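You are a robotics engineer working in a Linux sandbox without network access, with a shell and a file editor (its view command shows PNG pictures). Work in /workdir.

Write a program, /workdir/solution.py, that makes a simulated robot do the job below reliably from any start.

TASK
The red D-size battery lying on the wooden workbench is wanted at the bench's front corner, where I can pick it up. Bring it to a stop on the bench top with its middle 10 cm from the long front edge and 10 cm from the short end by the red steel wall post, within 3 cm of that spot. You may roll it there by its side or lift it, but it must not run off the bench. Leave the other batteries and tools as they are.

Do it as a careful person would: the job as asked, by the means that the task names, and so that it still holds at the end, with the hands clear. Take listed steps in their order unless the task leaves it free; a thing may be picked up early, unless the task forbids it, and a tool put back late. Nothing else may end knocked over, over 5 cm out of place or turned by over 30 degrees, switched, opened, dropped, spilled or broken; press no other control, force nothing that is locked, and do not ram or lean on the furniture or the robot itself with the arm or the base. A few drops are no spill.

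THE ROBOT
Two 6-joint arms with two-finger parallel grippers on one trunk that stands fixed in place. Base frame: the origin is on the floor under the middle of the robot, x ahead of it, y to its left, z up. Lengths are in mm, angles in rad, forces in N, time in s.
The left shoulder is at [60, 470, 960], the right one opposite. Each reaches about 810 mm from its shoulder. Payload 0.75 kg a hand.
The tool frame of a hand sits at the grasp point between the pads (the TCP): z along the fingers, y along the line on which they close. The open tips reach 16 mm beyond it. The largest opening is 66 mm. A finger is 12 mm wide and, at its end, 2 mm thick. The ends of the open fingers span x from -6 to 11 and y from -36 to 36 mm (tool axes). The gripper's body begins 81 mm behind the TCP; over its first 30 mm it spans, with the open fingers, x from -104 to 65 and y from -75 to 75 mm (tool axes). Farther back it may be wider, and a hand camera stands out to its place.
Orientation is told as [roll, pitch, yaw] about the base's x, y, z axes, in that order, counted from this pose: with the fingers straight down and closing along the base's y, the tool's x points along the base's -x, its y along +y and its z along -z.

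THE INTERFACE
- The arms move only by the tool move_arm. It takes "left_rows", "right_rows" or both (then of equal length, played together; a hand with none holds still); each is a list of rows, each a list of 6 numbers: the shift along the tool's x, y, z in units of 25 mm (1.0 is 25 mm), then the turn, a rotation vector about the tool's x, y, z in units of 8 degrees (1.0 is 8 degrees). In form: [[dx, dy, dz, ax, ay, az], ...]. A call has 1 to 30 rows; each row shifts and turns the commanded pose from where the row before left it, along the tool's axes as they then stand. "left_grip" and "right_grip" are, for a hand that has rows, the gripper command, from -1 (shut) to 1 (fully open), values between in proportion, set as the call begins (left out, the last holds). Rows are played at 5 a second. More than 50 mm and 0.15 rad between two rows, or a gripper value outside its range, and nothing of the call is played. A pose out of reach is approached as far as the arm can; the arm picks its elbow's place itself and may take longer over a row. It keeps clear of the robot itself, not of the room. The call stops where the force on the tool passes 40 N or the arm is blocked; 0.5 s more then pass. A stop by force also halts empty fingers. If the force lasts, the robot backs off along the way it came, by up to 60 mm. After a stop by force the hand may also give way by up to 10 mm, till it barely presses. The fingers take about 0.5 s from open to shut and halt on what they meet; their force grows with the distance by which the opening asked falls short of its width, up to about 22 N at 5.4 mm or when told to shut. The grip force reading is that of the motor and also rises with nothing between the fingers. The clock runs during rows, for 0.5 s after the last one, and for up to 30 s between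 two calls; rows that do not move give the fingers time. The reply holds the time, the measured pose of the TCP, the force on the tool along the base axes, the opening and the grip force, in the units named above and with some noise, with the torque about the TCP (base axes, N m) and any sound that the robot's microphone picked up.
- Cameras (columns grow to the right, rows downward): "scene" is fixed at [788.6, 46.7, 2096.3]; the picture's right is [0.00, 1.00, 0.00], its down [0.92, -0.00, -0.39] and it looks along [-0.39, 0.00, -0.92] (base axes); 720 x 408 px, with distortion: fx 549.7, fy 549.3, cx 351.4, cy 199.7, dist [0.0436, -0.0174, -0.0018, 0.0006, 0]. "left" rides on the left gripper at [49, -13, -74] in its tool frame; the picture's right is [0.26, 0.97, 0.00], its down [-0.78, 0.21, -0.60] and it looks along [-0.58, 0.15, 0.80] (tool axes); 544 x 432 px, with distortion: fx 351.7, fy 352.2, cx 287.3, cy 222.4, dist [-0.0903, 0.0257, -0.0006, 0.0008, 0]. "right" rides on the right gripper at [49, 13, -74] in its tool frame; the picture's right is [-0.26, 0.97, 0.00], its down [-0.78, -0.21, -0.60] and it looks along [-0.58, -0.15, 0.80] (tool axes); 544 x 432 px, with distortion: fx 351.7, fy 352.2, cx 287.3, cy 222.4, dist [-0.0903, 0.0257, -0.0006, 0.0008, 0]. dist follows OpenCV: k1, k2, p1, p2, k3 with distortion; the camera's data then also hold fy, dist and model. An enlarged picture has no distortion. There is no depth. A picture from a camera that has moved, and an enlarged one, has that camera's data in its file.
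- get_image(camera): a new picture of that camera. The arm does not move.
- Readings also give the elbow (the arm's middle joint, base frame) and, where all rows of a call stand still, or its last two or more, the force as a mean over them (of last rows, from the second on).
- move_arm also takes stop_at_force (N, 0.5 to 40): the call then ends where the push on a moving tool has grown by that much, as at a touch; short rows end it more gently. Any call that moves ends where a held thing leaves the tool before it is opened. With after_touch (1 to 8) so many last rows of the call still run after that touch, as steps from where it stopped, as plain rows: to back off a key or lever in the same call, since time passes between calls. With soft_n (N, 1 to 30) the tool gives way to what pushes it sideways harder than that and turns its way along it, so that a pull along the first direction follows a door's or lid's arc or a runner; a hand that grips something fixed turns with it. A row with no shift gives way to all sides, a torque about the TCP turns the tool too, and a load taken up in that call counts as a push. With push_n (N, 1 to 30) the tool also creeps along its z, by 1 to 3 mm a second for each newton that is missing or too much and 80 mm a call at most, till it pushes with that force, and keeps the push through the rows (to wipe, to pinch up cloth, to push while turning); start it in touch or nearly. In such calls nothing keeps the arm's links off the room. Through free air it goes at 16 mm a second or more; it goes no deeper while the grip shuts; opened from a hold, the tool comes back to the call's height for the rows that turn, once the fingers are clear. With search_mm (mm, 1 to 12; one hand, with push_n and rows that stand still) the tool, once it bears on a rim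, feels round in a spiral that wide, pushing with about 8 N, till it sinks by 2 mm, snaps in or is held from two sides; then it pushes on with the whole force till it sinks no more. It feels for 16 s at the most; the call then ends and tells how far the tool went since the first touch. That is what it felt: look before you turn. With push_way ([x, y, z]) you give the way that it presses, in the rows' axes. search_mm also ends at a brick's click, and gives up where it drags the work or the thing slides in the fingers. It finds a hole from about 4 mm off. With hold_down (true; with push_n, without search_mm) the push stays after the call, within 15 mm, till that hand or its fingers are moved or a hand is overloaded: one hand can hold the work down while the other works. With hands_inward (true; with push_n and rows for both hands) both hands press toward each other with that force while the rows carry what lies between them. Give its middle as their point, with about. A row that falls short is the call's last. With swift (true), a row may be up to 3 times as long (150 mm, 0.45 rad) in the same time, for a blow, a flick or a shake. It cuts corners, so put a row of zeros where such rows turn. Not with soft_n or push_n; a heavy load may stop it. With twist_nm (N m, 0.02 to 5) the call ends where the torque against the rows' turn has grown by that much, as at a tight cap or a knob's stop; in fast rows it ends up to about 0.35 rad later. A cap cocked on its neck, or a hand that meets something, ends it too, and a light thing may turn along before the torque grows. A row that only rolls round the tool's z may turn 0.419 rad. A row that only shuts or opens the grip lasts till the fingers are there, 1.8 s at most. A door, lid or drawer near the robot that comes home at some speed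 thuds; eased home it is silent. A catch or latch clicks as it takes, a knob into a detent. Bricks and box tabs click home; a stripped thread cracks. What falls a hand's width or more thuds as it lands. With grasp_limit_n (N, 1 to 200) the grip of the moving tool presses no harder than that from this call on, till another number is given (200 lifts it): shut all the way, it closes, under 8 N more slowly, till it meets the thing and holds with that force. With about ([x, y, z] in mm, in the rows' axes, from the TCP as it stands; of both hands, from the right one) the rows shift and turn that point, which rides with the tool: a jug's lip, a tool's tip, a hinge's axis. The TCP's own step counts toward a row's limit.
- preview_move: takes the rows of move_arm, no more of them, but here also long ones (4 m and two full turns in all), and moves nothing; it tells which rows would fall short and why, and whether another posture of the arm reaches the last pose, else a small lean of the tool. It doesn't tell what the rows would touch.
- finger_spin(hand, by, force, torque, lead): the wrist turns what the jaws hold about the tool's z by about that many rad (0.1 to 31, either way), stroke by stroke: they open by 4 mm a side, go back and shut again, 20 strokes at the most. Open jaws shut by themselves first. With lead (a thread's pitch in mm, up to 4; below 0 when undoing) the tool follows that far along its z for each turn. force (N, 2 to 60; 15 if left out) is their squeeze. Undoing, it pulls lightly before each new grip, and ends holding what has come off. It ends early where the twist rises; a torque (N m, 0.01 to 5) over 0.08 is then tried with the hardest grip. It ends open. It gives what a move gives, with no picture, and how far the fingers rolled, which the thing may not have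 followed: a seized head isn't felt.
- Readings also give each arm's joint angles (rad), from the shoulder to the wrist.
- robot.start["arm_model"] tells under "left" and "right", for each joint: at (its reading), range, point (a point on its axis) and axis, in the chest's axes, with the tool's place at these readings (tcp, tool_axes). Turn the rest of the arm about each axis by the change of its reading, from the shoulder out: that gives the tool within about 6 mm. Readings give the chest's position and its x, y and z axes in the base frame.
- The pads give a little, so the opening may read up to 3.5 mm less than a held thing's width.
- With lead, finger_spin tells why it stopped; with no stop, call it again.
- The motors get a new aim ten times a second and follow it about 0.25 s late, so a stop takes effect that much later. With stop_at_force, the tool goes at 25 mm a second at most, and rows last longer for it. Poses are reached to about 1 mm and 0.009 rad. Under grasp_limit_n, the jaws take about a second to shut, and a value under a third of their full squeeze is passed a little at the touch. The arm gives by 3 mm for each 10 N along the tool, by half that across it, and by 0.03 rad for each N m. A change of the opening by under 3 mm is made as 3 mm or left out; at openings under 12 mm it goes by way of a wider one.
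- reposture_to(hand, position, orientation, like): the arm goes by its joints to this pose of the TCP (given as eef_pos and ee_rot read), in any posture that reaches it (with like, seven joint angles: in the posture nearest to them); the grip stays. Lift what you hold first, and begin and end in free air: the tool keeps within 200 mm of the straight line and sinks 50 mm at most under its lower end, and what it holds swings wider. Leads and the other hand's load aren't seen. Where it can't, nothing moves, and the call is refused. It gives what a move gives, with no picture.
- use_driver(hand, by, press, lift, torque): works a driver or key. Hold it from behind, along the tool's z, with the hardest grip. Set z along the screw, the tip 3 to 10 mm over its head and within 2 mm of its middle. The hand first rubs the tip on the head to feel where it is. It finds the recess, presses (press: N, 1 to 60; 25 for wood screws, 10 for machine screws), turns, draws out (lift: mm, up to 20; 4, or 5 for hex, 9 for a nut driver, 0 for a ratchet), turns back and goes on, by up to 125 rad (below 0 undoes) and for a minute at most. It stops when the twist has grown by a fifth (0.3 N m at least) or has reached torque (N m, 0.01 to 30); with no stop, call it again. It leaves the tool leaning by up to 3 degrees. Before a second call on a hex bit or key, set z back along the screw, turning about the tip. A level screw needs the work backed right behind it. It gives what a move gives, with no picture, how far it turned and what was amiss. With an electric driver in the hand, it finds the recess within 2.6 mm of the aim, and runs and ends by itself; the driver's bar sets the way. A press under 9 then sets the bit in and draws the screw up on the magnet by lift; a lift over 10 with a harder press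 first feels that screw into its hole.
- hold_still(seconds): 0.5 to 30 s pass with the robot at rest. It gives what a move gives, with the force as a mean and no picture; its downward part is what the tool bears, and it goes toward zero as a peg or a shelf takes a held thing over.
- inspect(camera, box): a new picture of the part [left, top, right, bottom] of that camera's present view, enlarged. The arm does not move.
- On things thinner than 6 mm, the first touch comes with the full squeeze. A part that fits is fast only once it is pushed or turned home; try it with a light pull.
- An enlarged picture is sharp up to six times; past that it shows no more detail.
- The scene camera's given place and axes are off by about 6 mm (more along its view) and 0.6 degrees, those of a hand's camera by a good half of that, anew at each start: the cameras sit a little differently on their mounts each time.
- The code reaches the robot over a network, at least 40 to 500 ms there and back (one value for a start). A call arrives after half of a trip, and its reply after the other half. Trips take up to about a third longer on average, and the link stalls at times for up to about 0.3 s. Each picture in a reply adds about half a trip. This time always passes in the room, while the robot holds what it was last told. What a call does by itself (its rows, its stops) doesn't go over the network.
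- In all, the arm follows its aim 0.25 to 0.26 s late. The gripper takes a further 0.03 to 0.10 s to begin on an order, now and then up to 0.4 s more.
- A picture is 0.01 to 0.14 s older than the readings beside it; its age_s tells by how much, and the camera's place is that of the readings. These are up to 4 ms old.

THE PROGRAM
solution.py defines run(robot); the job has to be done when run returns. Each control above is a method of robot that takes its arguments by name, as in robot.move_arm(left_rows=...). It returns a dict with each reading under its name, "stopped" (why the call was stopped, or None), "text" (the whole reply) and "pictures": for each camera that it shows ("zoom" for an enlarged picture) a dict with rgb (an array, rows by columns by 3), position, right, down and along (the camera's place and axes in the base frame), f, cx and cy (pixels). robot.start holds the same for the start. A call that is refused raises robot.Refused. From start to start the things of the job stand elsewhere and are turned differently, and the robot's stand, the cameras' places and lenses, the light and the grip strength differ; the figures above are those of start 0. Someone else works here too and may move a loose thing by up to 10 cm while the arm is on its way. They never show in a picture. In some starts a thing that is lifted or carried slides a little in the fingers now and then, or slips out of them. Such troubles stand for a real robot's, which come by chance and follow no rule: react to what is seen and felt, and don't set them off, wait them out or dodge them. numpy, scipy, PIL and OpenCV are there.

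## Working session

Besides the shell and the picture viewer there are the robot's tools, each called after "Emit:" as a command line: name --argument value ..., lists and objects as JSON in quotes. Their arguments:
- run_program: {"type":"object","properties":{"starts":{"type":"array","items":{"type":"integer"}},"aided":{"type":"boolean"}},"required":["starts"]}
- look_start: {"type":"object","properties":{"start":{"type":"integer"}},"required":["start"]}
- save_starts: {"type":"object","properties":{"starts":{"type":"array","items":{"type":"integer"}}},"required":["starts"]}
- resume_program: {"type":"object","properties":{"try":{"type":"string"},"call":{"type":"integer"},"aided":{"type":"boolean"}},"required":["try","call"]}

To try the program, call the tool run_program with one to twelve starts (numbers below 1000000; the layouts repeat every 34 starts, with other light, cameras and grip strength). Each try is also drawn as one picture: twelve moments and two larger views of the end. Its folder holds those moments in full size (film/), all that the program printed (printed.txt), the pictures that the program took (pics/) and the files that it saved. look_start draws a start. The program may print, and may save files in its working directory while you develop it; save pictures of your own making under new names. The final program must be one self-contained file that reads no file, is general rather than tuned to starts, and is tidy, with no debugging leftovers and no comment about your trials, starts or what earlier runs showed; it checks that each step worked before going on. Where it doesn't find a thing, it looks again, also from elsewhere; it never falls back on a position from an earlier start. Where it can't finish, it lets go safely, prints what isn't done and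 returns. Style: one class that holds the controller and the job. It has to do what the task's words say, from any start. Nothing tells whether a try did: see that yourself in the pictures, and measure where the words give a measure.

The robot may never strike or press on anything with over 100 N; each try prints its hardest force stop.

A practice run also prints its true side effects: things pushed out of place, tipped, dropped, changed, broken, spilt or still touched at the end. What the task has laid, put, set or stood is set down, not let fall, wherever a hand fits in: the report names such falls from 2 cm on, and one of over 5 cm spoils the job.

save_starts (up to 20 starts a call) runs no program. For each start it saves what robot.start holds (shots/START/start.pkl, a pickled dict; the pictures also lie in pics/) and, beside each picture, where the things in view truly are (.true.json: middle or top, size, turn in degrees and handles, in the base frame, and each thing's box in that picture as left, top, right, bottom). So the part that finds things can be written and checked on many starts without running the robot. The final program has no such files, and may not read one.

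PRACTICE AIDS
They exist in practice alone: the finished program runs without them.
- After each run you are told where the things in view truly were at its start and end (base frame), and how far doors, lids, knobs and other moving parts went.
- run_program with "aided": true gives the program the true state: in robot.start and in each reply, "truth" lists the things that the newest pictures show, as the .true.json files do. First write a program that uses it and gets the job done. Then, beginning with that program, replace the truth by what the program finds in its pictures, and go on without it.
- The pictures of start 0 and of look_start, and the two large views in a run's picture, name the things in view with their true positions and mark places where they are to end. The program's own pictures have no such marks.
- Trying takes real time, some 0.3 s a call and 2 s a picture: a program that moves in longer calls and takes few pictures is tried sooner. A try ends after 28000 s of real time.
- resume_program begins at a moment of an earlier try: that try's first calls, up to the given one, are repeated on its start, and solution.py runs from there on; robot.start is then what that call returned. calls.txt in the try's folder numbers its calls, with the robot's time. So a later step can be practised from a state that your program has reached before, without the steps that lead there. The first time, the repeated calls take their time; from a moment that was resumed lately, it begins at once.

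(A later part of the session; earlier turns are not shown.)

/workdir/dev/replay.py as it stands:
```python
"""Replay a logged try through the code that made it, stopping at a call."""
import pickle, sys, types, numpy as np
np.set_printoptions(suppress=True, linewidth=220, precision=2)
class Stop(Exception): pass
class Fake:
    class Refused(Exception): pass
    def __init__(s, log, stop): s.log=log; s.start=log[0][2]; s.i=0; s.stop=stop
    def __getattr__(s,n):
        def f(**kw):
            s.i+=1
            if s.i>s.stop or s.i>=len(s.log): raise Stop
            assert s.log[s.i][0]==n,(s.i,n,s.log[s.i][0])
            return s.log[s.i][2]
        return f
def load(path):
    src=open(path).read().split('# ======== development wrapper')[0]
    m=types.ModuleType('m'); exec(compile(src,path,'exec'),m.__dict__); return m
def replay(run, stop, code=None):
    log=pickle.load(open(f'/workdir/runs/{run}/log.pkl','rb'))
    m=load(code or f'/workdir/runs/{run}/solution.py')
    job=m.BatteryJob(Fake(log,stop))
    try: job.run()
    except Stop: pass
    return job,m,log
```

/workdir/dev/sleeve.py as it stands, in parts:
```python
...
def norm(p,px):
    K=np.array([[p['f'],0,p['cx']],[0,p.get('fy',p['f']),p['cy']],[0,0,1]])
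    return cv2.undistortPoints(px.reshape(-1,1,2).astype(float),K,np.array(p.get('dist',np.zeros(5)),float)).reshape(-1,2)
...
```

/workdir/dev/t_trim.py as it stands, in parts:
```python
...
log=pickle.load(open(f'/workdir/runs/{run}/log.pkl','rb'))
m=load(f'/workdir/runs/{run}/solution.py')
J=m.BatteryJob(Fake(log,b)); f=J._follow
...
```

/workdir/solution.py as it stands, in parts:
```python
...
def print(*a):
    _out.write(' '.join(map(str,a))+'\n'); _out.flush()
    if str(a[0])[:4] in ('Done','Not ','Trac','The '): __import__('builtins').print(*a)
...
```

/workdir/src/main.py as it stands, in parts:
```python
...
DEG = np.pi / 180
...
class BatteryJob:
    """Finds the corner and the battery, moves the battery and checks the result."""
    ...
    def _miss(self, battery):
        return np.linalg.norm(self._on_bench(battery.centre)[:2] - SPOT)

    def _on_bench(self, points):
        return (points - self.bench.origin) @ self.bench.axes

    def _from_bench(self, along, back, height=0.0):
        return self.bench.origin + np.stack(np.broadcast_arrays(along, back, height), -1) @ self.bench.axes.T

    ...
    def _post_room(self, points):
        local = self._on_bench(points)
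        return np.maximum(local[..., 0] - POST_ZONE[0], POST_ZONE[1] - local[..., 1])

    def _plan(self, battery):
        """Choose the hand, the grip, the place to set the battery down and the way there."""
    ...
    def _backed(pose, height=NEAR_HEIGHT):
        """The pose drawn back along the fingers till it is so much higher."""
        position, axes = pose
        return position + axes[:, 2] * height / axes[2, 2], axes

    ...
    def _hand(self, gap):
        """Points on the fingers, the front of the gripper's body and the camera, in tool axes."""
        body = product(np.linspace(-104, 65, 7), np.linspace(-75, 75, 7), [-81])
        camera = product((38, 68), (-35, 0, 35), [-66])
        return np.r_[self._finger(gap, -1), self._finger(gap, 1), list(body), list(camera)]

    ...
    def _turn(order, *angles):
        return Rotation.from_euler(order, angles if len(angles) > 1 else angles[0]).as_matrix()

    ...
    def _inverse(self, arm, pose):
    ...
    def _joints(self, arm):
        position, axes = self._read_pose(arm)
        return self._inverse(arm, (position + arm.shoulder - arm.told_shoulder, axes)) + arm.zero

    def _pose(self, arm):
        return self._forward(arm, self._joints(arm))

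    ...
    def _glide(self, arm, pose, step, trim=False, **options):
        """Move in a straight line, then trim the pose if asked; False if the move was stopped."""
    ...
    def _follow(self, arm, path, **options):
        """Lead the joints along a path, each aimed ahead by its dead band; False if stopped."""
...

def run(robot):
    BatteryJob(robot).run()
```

```bash
cd /workdir && python dev/score.py 010; cut -c1-210 runs/010_start1/trace.txt
```

```text
010_start1 yaw -45.0 from [ 80. 297.] 118 to  [102. 102.] MISS 3 grips 3 ['rT', 'lT'] calls 125 stops 7 | Done: the battery rests 1 mm from the spot; the hands are cl
010_start2 yaw 0.0 from [139. 165.] 63 to  [104. 100.] MISS 4 grips 1 ['lT'] calls 55 stops 1 | Done: the battery rests 3 mm from the spot; the hands are cl
010_start3 yaw -45.0 from [ 60. 328.] 136 to  [101.  99.] MISS 1 grips 1 ['rT', 'lT'] calls 93 stops 1 | Done: the battery rests 5 mm from the spot; the hands are cl
010_start13 yaw -45.0 from [165. 220.] 48 to  [107.  98.] MISS 7 grips 1 ['rT'] calls 62 stops 0 | Done: the battery rests 4 mm from the spot; the hands are cl
010_start17 yaw -45.0 from [ 31. 160.] 247 to  [109. 100.] MISS 9 grips 2 ['rT'] calls 78 stops 2 | Done: the battery rests 1 mm from the spot; the hands are cl
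010_start23 yaw 0.0 from [ 58. 231.] 10 to  [103. 102.] MISS 4 grips 1 ['lT'] calls 56 stops 1 | Done: the battery rests 1 mm from the spot; the hands are cl
[  4    10s cpu 0.1] _battery_in scene [481.7  78.2 932.7] uv [ 89.6 295.2  12.7] yaw 72 fit 0.17 white 344 truth (array([493.,  69., 946.]), 73.0)
[  4    10s cpu 0.5] _find_bench [210.6 -68.5 916.2] -45.0 {'scene': array([0.1, 0.1], dtype=float32)}
[ 27    78s cpu 0.8] _match_grain 789 across 0
[ 27    78s cpu 2.1] _fit_hand right True zero [ 0.  -0.  -0.2  0.9  0.2  2.6] mount [-1.7 -0.1  2.7] [-0.1 -0.   0.1] shoulder [0. 0. 0.] level 931.0
[ 27    78s cpu 3.1] _measure_corner [228.4 -83.9 931. ] -44.5 shift [ 17.8 -15.4  14.8] goal [369.8 -82.7 931. ]
[ 27    78s cpu 0.6] _plan left cost 27 gap 66.0 tilt 38 roll 0 skew 0 grip [499.5  62.8 955.9] q [-31.3  57.6  34.5 -37.4  80.   80.4] place [100.  100.   24.9] via [ 95.2 197.3  40.9]
[ 49   149s cpu 1.3] _match_grain 3654 across 2214
[ 49   149s cpu 3.8] _fit_hand left True zero [-0.2  0.1 -0.   1.7 -1.3  2.1] mount [-0.4  0.2  2.4] [ 0.1 -0.1  0.2] shoulder [-10.2  -1.1   1.9] level 931.0
[ 52   162s cpu 0.2] _battery_in left [490.   72.5 947.2] uv [ 77.  294.9  16.2] yaw 74 fit 0.31 white 292 truth (array([493.,  69., 946.]), 73.0)
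[ 52   162s cpu 0.4] _plan left cost 13 gap 66.0 tilt 30 roll 0 skew 0 grip [490.   72.5 955.9] q [-32.7  57.   32.9 -29.   82.   75.7] place [100.  100.   24.9] via [ 63.6 246.8  40.9]
[ 55   172s cpu 0.1] _battery_in left [489.8  71.6 947.3] uv [ 77.4 294.1  16.3] yaw 73 fit 0.21 white 293 truth (array([493.,  69., 946.]), 73.0)
[ 55   172s cpu 0.4] _plan left cost 9 gap 66.0 tilt 30 roll 0 skew 0 grip [489.8  71.6 955.9] q [-32.8  57.5  31.9 -29.   82.7  76. ] place [100.  100.   24.9] via [ 88.7 197.1  40.9]
[ 55   172s cpu 0.0] _set_gap 66 -> 65.9
[ 56   174s cpu 0.0] _glide True to h=63 err [ 0.5  1.7 -0.2] 0.6 gap 65.9
[ 57   176s cpu 0.0] _glide True to h=35 err [-1.7 -0.5 -0.2] 0.5 gap 65.9
[ 58   178s cpu 0.0] _glide True to h=25 err [-0.9 -0.5 -3.3] 0.4 gap 65.9
[ 59   180s cpu 0.0] _set_gap 0 -> 31.6
[ 60   182s cpu 0.0] _glide True to h=41 err [ 0.9 -2.   0.5] 0.7 gap 31.6
   !! 61 stopped in row 4 (left hand): the force on the tool passed its limit at 40 N (the readings are from after the stop); the commanded pose is now the measured one 
[ 61   183s cpu 0.0] _glide False to h=41 err [52.  66.1 -6.7] 6.5 gap 31.6
[ 62   185s cpu 0.0] _glide True to h=29 err [-0.1  0.6  2.3] 0.4 gap 31.6
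   !! 63 stopped in row 3 (left hand): the force on the tool changed by as much as was asked; the commanded pose now lies on the row's line, as far along as the tool got 
[ 63   186s cpu 0.0] _glide False to h=19 err [0.  0.9 6.4] 0.2 gap 31.6
   !! 64 stopped in row 2 (left hand): the force on the tool changed by as much as was asked; the commanded pose now lies on the row's line, as far along as the tool got 
[ 64   187s cpu 0.0] _glide False to h=19 err [0.  0.8 3.3] 0.3 gap 31.6
   !! 65 stopped in row 2 (left hand): the force on the tool changed by as much as was asked; the commanded pose now lies on the row's line, as far along as the tool got 
[ 65   189s cpu 0.0] _glide False to h=19 err [-0.9  1.2  2.3] 0.2 gap 31.6
[ 66   190s cpu 0.0] _set_gap 34 -> 33.8
[ 67   192s cpu 0.0] _set_gap 38 -> 37.8
[ 68   193s cpu 0.0] _set_gap 41 -> 40.8
[ 69   194s cpu 0.0] _set_gap 44 -> 44.8
[ 70   195s cpu 0.0] _set_gap 48 -> 47.8
[ 71   197s cpu 0.0] _set_gap 52 -> 51.8
[ 72   198s cpu 0.0] _set_gap 66 -> 65.9
[ 74   203s cpu 0.0] _glide True to h=73 err [ 0.5 -1.7 -8.8] 0.6 gap 65.9
[ 74   203s cpu 0.0] _set_gap 66 -> 65.9
[ 75   203s cpu 0.2] _battery_in left [481.3  62.3 946.6] uv [ 77.9 281.5  15.6] yaw 73 fit 0.31 white 289 truth (array([485.,  60., 946.]), 73.0)
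[ 75   203s cpu 0.6] _plan left cost 8 gap 66.0 tilt 30 roll 0 skew 0 grip [481.3  62.3 955.9] q [-34.   56.7  33.4 -28.9  81.4  75.1] place [100.  100.   24.9] via [ 88.9 190.8  40.9]
[ 77   205s cpu 0.2] _battery_in left [481.3  62.1 946.2] uv [ 78.  281.4  15.2] yaw 72 fit 0.32 white 271 truth (array([485.,  60., 946.]), 73.0)
[ 77   205s cpu 0.6] _plan left cost 9 gap 66.0 tilt 30 roll 0 skew 0 grip [481.3  62.1 955.9] q [-34.   57.3  32.3 -29.   82.3  75.7] place [100.  100.   24.9] via [ 89.  190.7  40.9]
[ 77   205s cpu 0.0] _set_gap 66 -> 65.9
[ 78   208s cpu 0.0] _glide True to h=63 err [-1.   1.1  2.8] 0.4 gap 65.9
[ 79   211s cpu 0.0] _glide True to h=35 err [ 2.  -0.9  2.3] 0.9 gap 65.9
[ 80   213s cpu 0.0] _glide True to h=25 err [-1.6 -1.5 -3.9] 0.4 gap 65.9
[ 81   215s cpu 0.0] _set_gap 0 -> 31.1
[ 82   216s cpu 0.0] _glide True to h=41 err [ 0.4 -0.1  3.4] 0.5 gap 31.1
   !! 83 stopped in row 4 (left hand): the force on the tool passed its limit at 40 N (the readings are from after the stop); the commanded pose is now the measured one 
[ 83   218s cpu 0.0] _glide False to h=41 err [46.8 61.7 -6.5] 6.4 gap 31.1
[ 84   219s cpu 0.0] _glide True to h=29 err [0.4 0.8 5.4] 0.2 gap 31.1
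   !! 85 stopped in row 7 (left hand): the force on the tool changed by as much as was asked; the commanded pose now lies on the row's line, as far along as the tool got 
[ 85   222s cpu 0.0] _glide False to h=18 err [-0.4  0.5  2.1] 0.4 gap 31.1
[ 86   223s cpu 0.0] _set_gap 34 -> 34.0
[ 87   225s cpu 0.0] _set_gap 38 -> 37.0
[ 88   226s cpu 0.0] _set_gap 41 -> 41.0
[ 89   227s cpu 0.0] _set_gap 44 -> 44.0
[ 90   228s cpu 0.0] _set_gap 48 -> 48.1
[ 91   230s cpu 0.0] _set_gap 52 -> 52.1
[ 92   231s cpu 0.0] _set_gap 66 -> 65.9
[ 94   236s cpu 0.0] _glide True to h=71 err [ 0.5  0.6 -6.3] 0.7 gap 65.9
[ 94   236s cpu 0.0] _set_gap 66 -> 65.9
[ 95   236s cpu 0.2] _battery_in left [472.3  54.1 946.2] uv [ 77.3 269.4  15.2] yaw 73 fit 0.30 white 266 truth (array([476.,  52., 946.]), 73.0)
[ 95   236s cpu 0.6] _plan left cost 8 gap 66.0 tilt 30 roll 0 skew 0 grip [472.3  54.1 955.9] q [-35.3  56.   34.8 -28.8  80.3  74.5] place [100.  100.   24.9] via [ 88.6 184.7  40.9]
[ 97   238s cpu 0.2] _battery_in left [472.   54.6 946.5] uv [ 76.6 269.5  15.5] yaw 72 fit 0.25 white 281 truth (array([476.,  52., 946.]), 73.0)
[ 97   238s cpu 0.6] _plan left cost 8 gap 66.0 tilt 30 roll 0 skew 0 grip [472.   54.6 955.9] q [-35.2  56.2  34.4 -28.9  80.9  75.2] place [100.  100.   24.9] via [ 88.3 184.8  40.9]
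[ 97   238s cpu 0.0] _set_gap 66 -> 65.9
[ 98   241s cpu 0.0] _glide True to h=63 err [-0.3  0.6  1.9] 0.2 gap 65.9
[ 99   244s cpu 0.0] _glide True to h=35 err [-0.4 -0.8  3.1] 0.7 gap 65.9
[100   246s cpu 0.0] _glide True to h=25 err [-0.7  0.6  0.6] 0.1 gap 65.9
[101   248s cpu 0.0] _set_gap 0 -> 31.3
[102   249s cpu 0.0] _glide True to h=41 err [ 0.5 -1.  -0.1] 0.4 gap 31.3
[104   254s cpu 0.0] _glide True to h=41 err [ 0.7 -1.1 -0.1] 0.4 gap 31.3
[106   258s cpu 0.0] _glide True to h=41 err [-0.3 -0.6 -0.2] 0.2 gap 31.3
[107   260s cpu 0.0] _glide True to h=33 err [-0.3  0.3 -3.6] 0.5 gap 31.3
   !! 108 stopped in row 3 (left hand): the force on the tool changed by as much as was asked; the commanded pose now lies on the row's line, as far along as the tool got 
[108   261s cpu 0.0] _glide False to h=23 err [-0.8  1.   2.5] 0.5 gap 31.3
[109   263s cpu 0.0] _set_gap 34 -> 34.3
[110   264s cpu 0.0] _set_gap 38 -> 37.3
[111   265s cpu 0.0] _set_gap 41 -> 41.3
[112   266s cpu 0.0] _set_gap 44 -> 44.3
[113   268s cpu 0.0] _set_gap 48 -> 48.3
[114   269s cpu 0.0] _set_gap 52 -> 52.4
[115   270s cpu 0.0] _set_gap 66 -> 65.9
[117   275s cpu 0.0] _glide True to h=80 err [-0.5  0.5 -9.6] 1.1 gap 65.9
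[117   275s cpu 0.0] _set_gap 66 -> 65.9
[118   275s cpu 0.2] _battery_in left [368.7 -83.  946.3] uv [99.4 99.  15.3] yaw 87 fit 0.29 white 259 truth (array([371., -85., 946.]), 87.0)
[120   278s cpu 0.2] _battery_in left [368.7 -83.2 946.1] uv [99.5 98.9 15.1] yaw 87 fit 0.28 white 250 truth (array([371., -85., 946.]), 87.0)
[124   290s cpu 0.1] _battery_in scene [376.5 -89.6 947.5] uv [109.6  99.8  16.5] yaw 87 fit 0.20 white 354 truth (array([371., -85., 946.]), 87.0)
Done: the battery rests 1 mm from the spot; the hands are clear.
```

View /workdir/runs/010_start1/film.png

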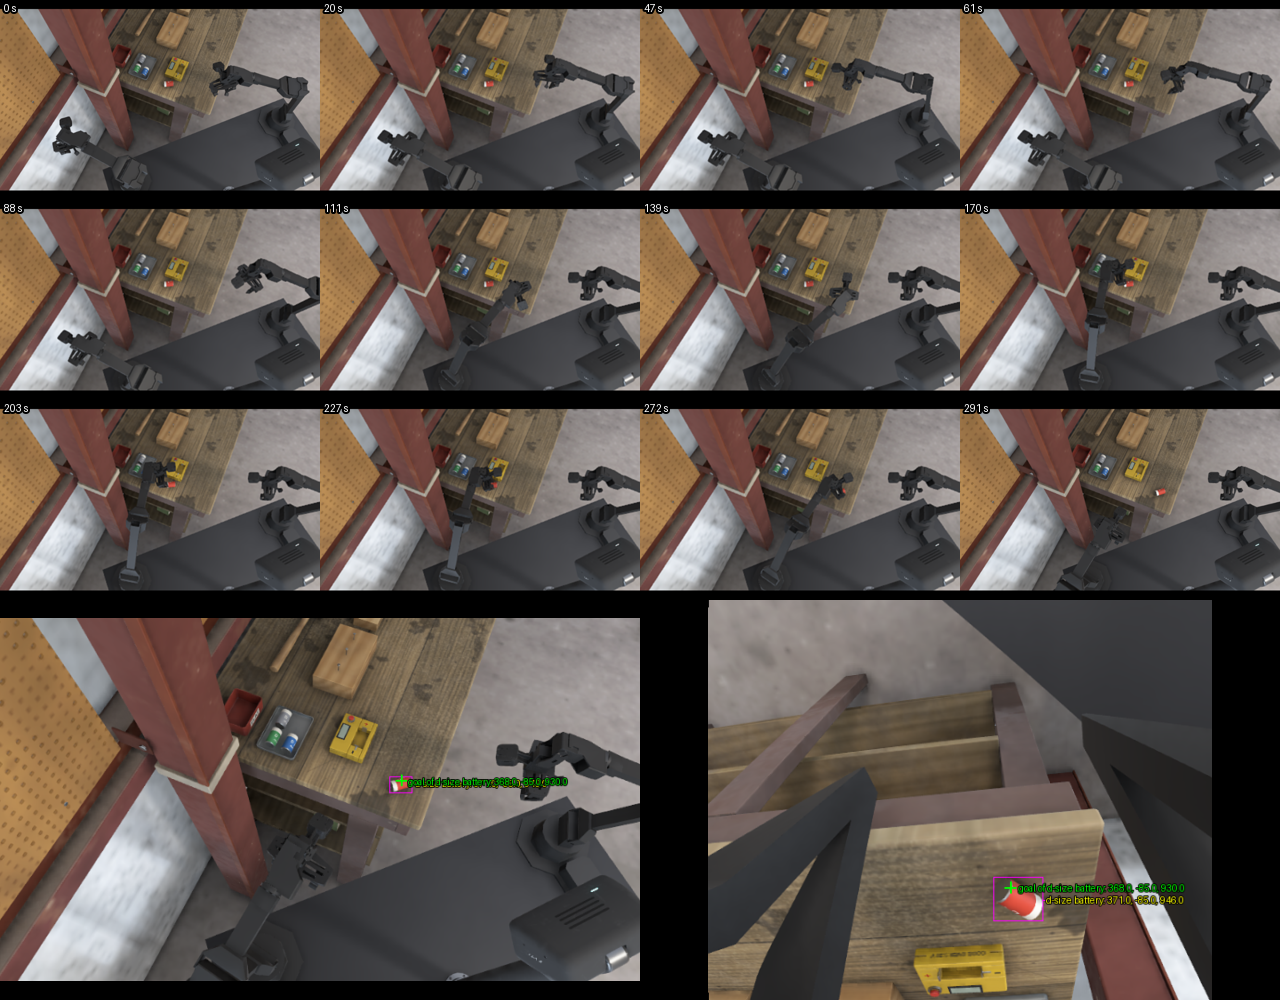

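```bash
cd /workdir/dev && cat > t_force.py <<'P'
import pickle,numpy as np,glob,sys
rows=[]
for d in sum((glob.glob(f'/workdir/runs/{a}*') for a in sys.argv[1:]),[]):
    L=pickle.load(open(d+'/log.pkl','rb'))
    for n,k,r in L:
        if n=='move_arm':
            a='left' if 'left_rows' in k else 'right'
            q=np.degrees(r[a+'_joint angles']); rows.append((q[3],np.linalg.norm(r[a+'_force']),q[5],'limit' in (r['stopped'] or '')))
R=np.array(rows)
for lo in range(10,100,4):
    m=(R[:,0]>=lo)&(R[:,0]<lo+4)
    if m.any(): print(lo,m.sum(),np.sort(R[m,1])[-4:].round(),R[m,3].sum())
print(L[0][2]['arm_model']['left'])
P
python t_force.py 008 010; cut -c1-200 ../runs/010_start17/trace.txt | sed -n 6,60p
```

```text
30 6 [26. 31. 32. 33.] 0.0
34 14 [33. 34. 35. 37.] 0.0
38 31 [35. 37. 37. 38.] 1.0
42 65 [30. 30. 31. 35.] 1.0
46 39 [31. 31. 32. 37.] 0.0
50 49 [27. 28. 28. 31.] 0.0
54 16 [30. 30. 31. 33.] 0.0
58 7 [ 8.  8. 13. 22.] 0.0
62 13 [26. 27. 27. 28.] 0.0
66 13 [20. 20. 21. 26.] 0.0
70 8 [17. 18. 18. 20.] 0.0
74 15 [20. 20. 22. 24.] 0.0
78 11 [21. 21. 22. 22.] 0.0
82 13 [16. 16. 17. 21.] 0.0
86 24 [19. 19. 20. 20.] 0.0
90 31 [19. 19. 19. 19.] 0.0
94 19 [17. 17. 17. 18.] 0.0
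98 14 [12. 14. 16. 19.] 0.0
{'at': [0.18588, -0.11694, 0.0, 1.52402, -0.00087, 1.74795, 0.18361], 'range': [[-3.05433, 3.05433], [-1.81514, 1.22173], [0.0, 0.0], [0.03491, 3.10669], [-3.05433, 3.05433], [-1.8326, 2.19911], [-3.05433, 3.05433]], 'point': [[60.0, 470.0, -48.1], [60.0, 470.0, 0.0], [60.0, 470.0, 0.0], [83.7, 465.5, 304.9], [277.7, 429.1, 337.5], [374.6, 410.9, 353.8], [373.3, 411.2, 249.0]], 'axis': [[0.0, 0.0, -1.0], [0.1847, 0.9828, 0.0], [0.0, 0.0, 0.0], [0.1847, 0.9828, 0.0], [-0.9697, 0.1823, -0.1629], [0.1846, 0.9828, 0.0008], [0.0131, -0.0033, 0.9999]], 'slides': [False, False, False, False, False, False, False], 'tcp': [372.1, 411.5, 154.0], 'tool_axes': [[-0.9999, 0.0012, 0.0123], [0.0013, 1.0, 0.0033], [-0.0123, 0.0033, -0.9999]]}
[ 28    75s cpu 0.5] _plan right cost 7 gap 66.0 tilt 20 roll 0 skew 0 grip [454.8 -25.9 956.8] q [ 51.7  50.   42.2 -10.5  70.5  32.1] place [100.  100.   24.3] via [137.  125.8  40.3]
[ 30    85s cpu 0.3] _battery_in right [450.6 -19.4 949.5] uv [ 24.  158.9  17. ] yaw 203 fit 0.24 white 328 truth (array([468., -28., 946.]), -158.0)
[ 30    85s cpu 0.6] _plan right cost 7 gap 66.0 tilt 20 roll 0 skew 0 grip [450.6 -19.4 956.8] q [ 52.3  50.6  41.3 -10.2  70.8  31.3] place [100.  100.   24.3] via [129.5 127.7  40.3]
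[ 32    90s cpu 0.2] _battery_in right [451.4 -18.8 949.1] uv [ 24.2 159.9  16.6] yaw 203 fit 0.20 white 350 truth (array([468., -28., 946.]), -158.0)
[ 32    90s cpu 0.5] _plan right cost 2 gap 66.0 tilt 20 roll 0 skew 0 grip [451.4 -18.8 956.8] q [ 52.2  50.8  40.9 -10.2  71.   31. ] place [100.  100.   24.3] via [129.6 128.6  40.3]
[ 32    90s cpu 0.0] _set_gap 66 -> 66.0
[ 35    94s cpu 0.0] _glide True to h=62 err [-0.4  0.5  3.7] 0.3 gap 66.0
[ 36    97s cpu 0.0] _glide True to h=34 err [-1.6 -0.7 -1.5] 0.3 gap 66.0
[ 37    98s cpu 0.0] _glide True to h=24 err [0.3 1.3 1.6] 0.2 gap 66.0
[ 38    99s cpu 0.0] _set_gap 0 -> 32.1
[ 39   101s cpu 0.0] _glide True to h=40 err [ 0.1 -0.3  2.3] 0.4 gap 32.1
   !! 41 stopped in row 3 (right hand): the held thing left the tool; the commanded pose is now the measured one 
[ 41   106s cpu 0.0] _glide False to h=40 err [ 0.3  1.  10. ] 0.7 gap 0.0
[ 42   109s cpu 0.0] _glide True to h=100 err [ 0.2  0.7 -5.4] 0.4 gap 0.0
[ 43   110s cpu 0.0] _set_gap 66 -> 65.8
[ 44   110s cpu 0.6] _battery_in right [ 504.  -114.3  949.2] uv [128.1 126.8  16.7] yaw 203 fit 0.23 white 327 truth (array([ 519., -125.,  946.]), -157.0)
[ 44   110s cpu 0.7] _plan right cost 4 gap 66.0 tilt 10 roll 0 skew 0 grip [ 504.  -114.3  955.7] q [39.7 50.4 40.1 -2.8 79.9 16.6] place [100.  100.   23.2] via [114.  113.4  39.2]
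[ 46   115s cpu 0.4] _battery_in right [ 504.  -114.2  949.2] uv [128.  126.9  16.7] yaw 203 fit 0.22 white 339 truth (array([ 519., -125.,  946.]), -157.0)
[ 46   115s cpu 0.6] _plan right cost -1 gap 66.0 tilt 10 roll 0 skew 0 grip [ 504.  -114.2  955.7] q [39.7 50.4 40.  -2.9 79.9 16.7] place [100.  100.   23.2] via [114.  113.4  39.2]
[ 46   115s cpu 0.0] _set_gap 66 -> 65.8
[ 50   120s cpu 0.0] _glide True to h=61 err [-0.5  0.3 -1.6] 0.2 gap 65.8
[ 52   123s cpu 0.0] _glide True to h=33 err [ 0.1  0.1 -2.5] 0.4 gap 65.8
[ 53   125s cpu 0.0] _glide True to h=23 err [-0.3 -0.7  2.5] 0.4 gap 65.8
[ 54   126s cpu 0.0] _set_gap 0 -> 31.3
[ 55   127s cpu 0.0] _glide True to h=39 err [-0.   1.2 -0.1] 0.1 gap 31.3
[ 57   130s cpu 0.0] _glide True to h=39 err [0.7 0.3 2.9] 0.3 gap 31.3
[ 58   131s cpu 0.0] _glide True to h=39 err [-1.6 -1.4 -2. ] 0.3 gap 31.3
[ 59   132s cpu 0.0] _glide True to h=33 err [-0.7  1.1  1.1] 0.1 gap 31.3
[ 60   134s cpu 0.0] _glide True to h=23 err [ 0.6 -0.9  3.7] 0.3 gap 31.3
   !! 61 stopped in row 3 (right hand): the force on the tool changed by as much as was asked; the commanded pose now lies on the row's line, as far along as the tool got 
[ 61   136s cpu 0.0] _glide False to h=23 err [ 1.5 -0.5  2.3] 0.6 gap 31.3
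[ 62   137s cpu 0.0] _set_gap 34 -> 34.4
[ 63   138s cpu 0.0] _set_gap 38 -> 37.4
[ 64   139s cpu 0.0] _set_gap 41 -> 41.2
[ 65   140s cpu 0.0] _set_gap 44 -> 44.2
[ 66   141s cpu 0.0] _set_gap 48 -> 48.3
[ 67   142s cpu 0.0] _set_gap 52 -> 52.4
[ 68   143s cpu 0.0] _set_gap 66 -> 66.0
[ 70   147s cpu 0.0] _glide True to h=75 err [ 0.5 -0.4 -3.3] 0.7 gap 66.0
[ 70   147s cpu 0.0] _set_gap 66 -> 66.0
[ 71   147s cpu 0.1] _battery_in right [ 465.6 -115.9  949.4] uv [101.3  99.2  16.9] yaw 203 fit 0.25 white 370 truth (array([ 480., -126.,  946.]), -157.0)
[ 73   149s cpu 0.1] _battery_in right [ 465.6 -115.9  949.4] uv [101.3  99.2  16.9] yaw 203 fit 0.24 white 337 truth (array([ 480., -126.,  946.]), -157.0)
[ 77   157s cpu 0.2] _battery_in scene [ 466.9 -122.8  949. ] uv [107.   95.1  16.5] yaw 202 fit 0.16 white 399 truth (array([ 480., -126.,  946.]), -157.0)
Done: the battery rests 1 mm from the spot; the hands are clear.
```

```bash
cd /workdir && python - <<'P'
m=open('src/main.py').read()
m=m[:m.index('def run(robot):')]+'''
import pickle
def run(robot):
    np.set_printoptions(suppress=True,precision=1,linewidth=200)
    J=BatteryJob.__new__(BatteryJob); J.robot=robot; J.state=robot.start
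    arm=J.arm=Record(name='left',shoulder=np.array([60,470,960.1]),told_shoulder=np.array([60,470,960.1]),links=LINKS,zero=np.zeros(6),mount=np.zeros(6),slack=np.zeros(6))
    p,R=J._pose(arm); J._glide(arm,(p+[0,0,70],R),6)
    def go(el,rate):
        for k in range(8):
            q=J._joints(arm); t=q.copy(); d=el*DEG-q[2]; t[2]+=d; t[1]-=d/2; t[4]-=d/2
            n=int(abs(d)/(rate*DEG))+1
            ok=J._follow(arm,[q+(t-q)*(i+1)/n for i in range(n)])
            F=np.array(J.state['left_force'])
            print('to',el,'rate',rate,'ok' if ok else 'STOP','at',round(J._joints(arm)[2]/DEG,1),F,round(np.linalg.norm(F)),'reach' if 'out of reach' in J.state['text'] else '')
            if ok: break
    go(40,1)
    for rate in (0.7,2,5):
        for el in (34,28,22,28,34,40,50): go(el,rate)
'''
import pickle,numpy as np
L=pickle.load(open('runs/010_start1/log.pkl','rb')); mo=L[0][2]['arm_model']['left']
ch=np.array([mo["point"][1], mo["point"][3], mo["point"][5], mo["tcp"]]); links=np.linalg.norm(np.diff(ch,axis=0),axis=1); print(links)
open('solution.py','w').write(m.replace('LINKS','np.array(%s)'%links.tolist()))
P
```

```text
[305.82552215 300.04856274 199.78831297]
```

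Emit:
resume_program --try "010_start1" --call 60 --aided true

```text
start 1: the program ran to its end; ended at 247 s after 30 calls; force stops 7, the hardest at 40 N; side effects: cell red is still touched; picture: runs/011_start1/film.png
truly, at the start (base frame, mm): d-size battery middle [493.0, 69.0, 946.0], turned 73.0 degrees; battery tester minus contact middle [529.0, -10.0, 957.0], slid to -0.0 (shut 0.0, open 8.0); battery tester middle [572.0, -22.0, 948.0], turned -45.0 degrees; battery tester test button middle [630.0, -37.0, 967.0], slid to -0.0 (shut 0.0, open 4.0)
truly, at the end (base frame, mm): d-size battery middle [456.0, 96.0, 946.0], turned 83.0 degrees; battery tester minus contact middle [529.0, -10.0, 957.0], slid to -0.0 (shut 0.0, open 8.0); battery tester middle [572.0, -22.0, 948.0], turned -45.0 degrees; d-size battery middle [626.0, 173.0, 950.0], turned -45.0 degrees; battery tester test button middle [630.0, -37.0, 967.0], slid to -0.0 (shut 0.0, open 4.0); battery tray middle [675.0, 169.0, 937.0], turned -135.0 degrees; d-size battery middle [665.0, 212.0, 950.0], turned -45.0 degrees; d-size battery middle [718.0, 159.0, 950.0], turned -45.0 degrees; flat battery tub middle [788.0, 279.0, 955.0], turned -135.0 degrees; nailing block middle [849.0, -113.0, 962.0], turned -45.0 degrees
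truly, parts that move: battery tester minus contact slides from 0 (shut) to 8 (open) mm: -0 at the start, -0 to -0 on the way, -0 at the end; battery tester test button slides from 0 (shut) to 4 (open) mm: -0 at the start, -0 to -0 on the way, -0 at the end
to 40 rate 1 STOP at 16.9 [-26.5  17.1 -11.8] 34 
to 40 rate 1 STOP at 19.9 [-17.1  11.4  -6.9] 22 
to 40 rate 1 STOP at 23.5 [-12.1   8.   -5.7] 16 
to 40 rate 1 STOP at 26.5 [ 2.5 -1.3  1. ] 3 
to 40 rate 1 STOP at 29.9 [-26.   17.1  -8.7] 32 
to 40 rate 1 ok at 39.6 [ 30.7 -18.    1.7] 36 
to 34 rate 0.7 ok at 34.3 [-28.4  16.7  -8.1] 34 
to 28 rate 0.7 ok at 28.0 [-30.7  18.5  -9.9] 37 
to 22 rate 0.7 ok at 21.4 [-31.7  18.9  -9.6] 38 
to 28 rate 0.7 STOP at 23.6 [-13.2   8.1  -4.6] 16 
to 28 rate 0.7 STOP at 26.2 [-8.1  5.2 -3.4] 10 
to 28 rate 0.7 ok at 27.2 [ 33.2 -21.2   7.7] 40 
to 34 rate 0.7 ok at 33.7 [ 30.  -19.9   7.6] 37 
to 40 rate 0.7 ok at 40.3 [ 28.4 -17.4   8.1] 34 
to 50 rate 0.7 ok at 49.8 [ 24.8 -15.3   8.6] 30 
to 34 rate 2 ok at 35.6 [-26.8  18.1  -3.6] 33 
to 28 rate 2 ok at 26.6 [-30.2  18.6  -7.8] 36 
to 22 rate 2 ok at 22.5 [-31.5  19.7  -7.7] 38 
to 28 rate 2 ok at 27.9 [ 31.6 -19.6   6.6] 38 
to 34 rate 2 ok at 33.5 [ 29.3 -19.5   7.4] 36 
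to 40 rate 2 ok at 40.9 [ 27.7 -17.8   7.7] 34 
to 50 rate 2 ok at 49.3 [ 23.9 -15.3   8.3] 30 
to 34 rate 5 ok at 34.6 [-27.5  17.8  -3.9] 33 
to 28 rate 5 ok at 28.0 [-29.8  19.1  -5.3] 36 
to 22 rate 5 ok at 22.9 [-30.   19.4  -6.9] 36 
to 28 rate 5 ok at 27.6 [ 31.8 -20.    7.3] 38 
to 34 rate 5 ok at 34.3 [ 30.2 -18.3   6.5] 36 
to 40 rate 5 ok at 40.0 [ 28.2 -17.8   7.7] 34 
to 50 rate 5 ok at 49.7 [ 22.9 -14.7   7.2] 28
```

```bash
cd /workdir/dev && cat > t_plan.py <<'P'
from replay import *
import json,glob,multiprocessing as mp
from types import SimpleNamespace as Record
m=load('/workdir/src/main.py'); DEG=np.pi/180
C=pickle.load(open('corners.pkl','rb'))
def setup(s):
    st=pickle.load(open(f'../shots/{s}/start.pkl','rb'))
    J=m.BatteryJob(Record(start=st)); c,a,b,y=C[s]
    a=np.radians(round(np.degrees(a)/45)*45)
    J.bench=Record(origin=np.r_[c,930.],axes=J._turn('Z',a)); T={}
    for f in glob.glob(f'../shots/{s}/pics/*.true.json'):
        j=json.load(open(f))
        for t in (j if isinstance(j,list) else j.get('things',j)): T.setdefault(t['name'],t)
    if 'battery tester' in T: t=J._on_bench(np.array(T['battery tester']['centre']))[:2]
    elif 'battery tester minus contact' in T: t=J._on_bench(np.array(T['battery tester minus contact']['centre']))[:2]+[39,22]
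    else: t=np.array([200,340.])
    boxes=[(t,np.array([70,45.])),(t+[-62,208],np.array([80,60.])),(np.array([460,420.]),np.array([110,55.]))]
    def dist(uv): return np.min([ (np.abs(uv-c)-h).max(-1) for c,h in boxes],axis=0)
    def room(points):
        l=J._on_bench(points); return np.minimum(np.maximum(dist(l[...,:2]),l[...,2]-42),J._post_room(points))
    J._map_room=lambda:room
    for arm in J.arms: arm.calibrated=False
    min(J.arms,key=lambda a:np.linalg.norm(a.shoulder-J._from_bench(100,100))).calibrated=True
    return J,np.array(b,float),np.radians(y),dist,room
def trial(arg):
    s,k=arg; J,b,y,dist,room=setup(s); rng=np.random.default_rng(s*100+k)
    if k:
        for _ in range(999):
            a=rng.uniform(0,2*np.pi); p=b+rng.uniform(40,100)*np.array([np.cos(a),np.sin(a),0]); y2=y+rng.uniform(-.6,.6)
            ends=np.array([J._on_bench(p+e*np.array([np.cos(y2),np.sin(y2),0]))[:2] for e in (-20,0,20)])
            if ends.min()>25 and dist(ends).min()>22 and np.linalg.norm(ends[1]-100)>40: b,y=p,y2; break
    B=Record(centre=b,yaw=y); out=f'{s:2d}.{k} uv {J._on_bench(b)[:2].round()} d {[int(np.linalg.norm((b-a.shoulder)[:2])) for a in J.arms]}'; worst=99; bad=False;clr=99
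    for i in range(4):
        if J._miss(B)<15: break
        try: P=J._plan(B)
        except RuntimeError as e: out+=' FAIL'; bad=True; break
        P.arm.calibrated=True
        poses=[P.grip,J._backed(P.grip),P.place,J._backed(P.place)]+P.route
        el=[J._inverse(P.arm,p)[2]/DEG for p in poses]; worst=min(worst,min(el))
        c=room(P.grip[0]+J._hand(P.gap)@P.grip[1].T).min(); clr=min(clr,c)
        out+=f' | {P.arm.name[0]} c{P.cost:.0f} t{np.degrees(np.arccos(-P.grip[1][2,2])):.0f} r{np.degrees(np.arcsin(P.grip[1][2,1])):.0f} sk{(np.degrees(P.heading-B.yaw)+90)%180-90:.0f} g{P.gap:.0f} el {min(el[:2]):.0f},{min(el[2:4]):.0f} clr {c:.0f} lift {P.route[0][0][2]-P.grip[0][2]:.0f}'
        turn=P.place[1]@P.grip[1].T
        B=Record(centre=P.place[0]+turn@(B.centre-P.grip[0]),yaw=B.yaw+np.arctan2(turn[1,0],turn[0,0]))
    else: out+=' LOOP'; bad=True
    return out,worst,bad,i,clr
if __name__=='__main__':
    N=int(sys.argv[1])
    with mp.Pool() as p: R=p.map(trial,[(s,k) for s in range(34) for k in range(N)])
    for o,w,bad,i,c in R:
        if bad or (w<float(sys.argv[2]) or c<3): print(o)
    W=np.array([r[1] for r in R]); print('n',len(R),'bad',sum(r[2] for r in R),'transfers',np.bincount([r[3] for r in R]),'elbow<30,35,40',[(W<x).sum() for x in (30,35,40)])
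P
nproc; OMP_NUM_THREADS=1 python t_plan.py 1 99
```

```text
2
 0.0 uv [ 67. 355.] d [599, 803] | l c24 t30 r0 sk0 g66 el 33,39 clr 21 lift 16
 1.0 uv [110. 294.] d [590, 691] | l c27 t38 r0 sk0 g66 el 36,51 clr 9 lift 16
 2.0 uv [138. 170.] d [404, 813] | l c6 t0 r0 sk0 g66 el 78,75 clr 28 lift 16
 3.0 uv [ 56. 322.] d [572, 724] | l c23 t20 r0 sk0 g66 el 40,19 clr 32 lift 16
 4.0 uv [ 93. 184.] d [404, 821] | l c3 t10 r0 sk0 g66 el 89,75 clr 11 lift 16
 5.0 uv [107. 196.] d [671, 588] | r c3 t10 r0 sk0 g66 el 21,66 clr 69 lift 16
 6.0 uv [ 55. 227.] d [577, 615] | l c22 t30 r0 sk0 g66 el 63,25 clr 63 lift 16
 7.0 uv [127. 165.] d [639, 607] | r c8 t20 r0 sk0 g66 el 21,56 clr 23 lift 16
 8.0 uv [ 97. 217.] d [669, 607] | r c8 t20 r0 sk0 g66 el 29,75 clr 45 lift 16
 9.0 uv [128. 233.] d [327, 828] | l c5 t0 r0 sk0 g66 el 96,81 clr 60 lift 16
10.0 uv [ 64. 234.] d [577, 630] | l c18 t20 r0 sk0 g66 el 53,20 clr 47 lift 16
11.0 uv [114. 232.] d [679, 666] | l c29 t38 r0 sk0 g66 el 40,42 clr 9 lift 16
12.0 uv [ 90. 231.] d [319, 853] | l c1 t0 r0 sk0 g66 el 97,79 clr 10 lift 16
13.0 uv [165. 228.] d [726, 613] | r c8 t20 r0 sk0 g66 el 24,75 clr 65 lift 16
14.0 uv [ 84. 186.] d [657, 579] | l c22 t38 r0 sk0 g66 el 47,27 clr 43 lift 16
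15.0 uv [ 82. 199.] d [693, 583] | r c13 t30 r0 sk0 g66 el 27,66 clr 41 lift 16
16.0 uv [102. 188.] d [681, 582] | r c18 t45 r0 sk0 g66 el 21,62 clr 43 lift 16
17.0 uv [ 18. 167.] d [643, 601] | r c7 t20 r0 sk0 g66 el 37,65 clr 94 lift 16
18.0 uv [ 97. 179.] d [616, 622] | r c11 t30 r0 sk0 g66 el 38,69 clr 91 lift 16
19.0 uv [ 80. 180.] d [650, 581] | r c3 t10 r0 sk0 g66 el 27,63 clr 74 lift 16
20.0 uv [154. 252.] d [666, 655] | r c8 t30 r0 sk0 g66 el 33,87 clr 46 lift 16
21.0 uv [ 73. 340.] d [637, 720] | r c37 t45 r0 sk-18 g54 el 20,106 clr 10 lift 16
22.0 uv [ 62. 254.] d [633, 647] | l c23 t38 r0 sk0 g66 el 56,26 clr 27 lift 16
23.0 uv [ 53. 241.] d [301, 844] | l c3 t0 r0 sk0 g66 el 101,73 clr 40 lift 16
24.0 uv [ 95. 247.] d [593, 633] | r c6 t20 r0 sk0 g66 el 19,80 clr 62 lift 16
25.0 uv [160. 268.] d [668, 694] | l c20 t30 r0 sk0 g66 el 23,50 clr 20 lift 16
26.0 uv [ 57. 348.] d [613, 728] | l c28 t38 r0 sk0 g66 el 45,26 clr 11 lift 16
27.0 uv [ 45. 167.] d [573, 610] | r c7 t20 r0 sk0 g66 el 34,63 clr 77 lift 16
28.0 uv [ 71. 237.] d [639, 622] | r c7 t20 r0 sk0 g66 el 24,79 clr 23 lift 16
29.0 uv [ 28. 263.] d [646, 657] | r c16 t45 r0 sk0 g66 el 22,90 clr 45 lift 16
30.0 uv [183. 211.] d [691, 607] | r c23 t30 r0 sk9 g66 el 20,62 clr 60 lift 16
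31.0 uv [ 91. 218.] d [368, 803] | l c4 tnan r0 sk0 g66 el 87,65 clr 30 lift 16
32.0 uv [ 55. 215.] d [323, 791] | l c4 t0 r0 sk0 g66 el 96,70 clr 78 lift 16
33.0 uv [ 75. 307.] d [586, 718] | l c22 t20 r0 sk0 g66 el 28,20 clr 15 lift 16
n 34 bad 0 transfers [ 0 34] elbow<30,35,40 [np.int64(21), np.int64(24), np.int64(27)]/workdir/dev/t_plan.py:41: RuntimeWarning: invalid value encountered in arccos
  out+=f' | {P.arm.name[0]} c{P.cost:.0f} t{np.degrees(np.arccos(-P.grip[1][2,2])):.0f} r{np.degrees(np.arcsin(P.grip[1][2,1])):.0f} sk{(np.degrees(P.heading-B.yaw)+90)%180-90:.0f} g{P.gap:.0f} el {min(el[:2]):.0f},{min(el[2:4]):.0f} clr {c:.0f} lift {P.route[0][0][2]-P.grip[0][2]:.0f}'
```

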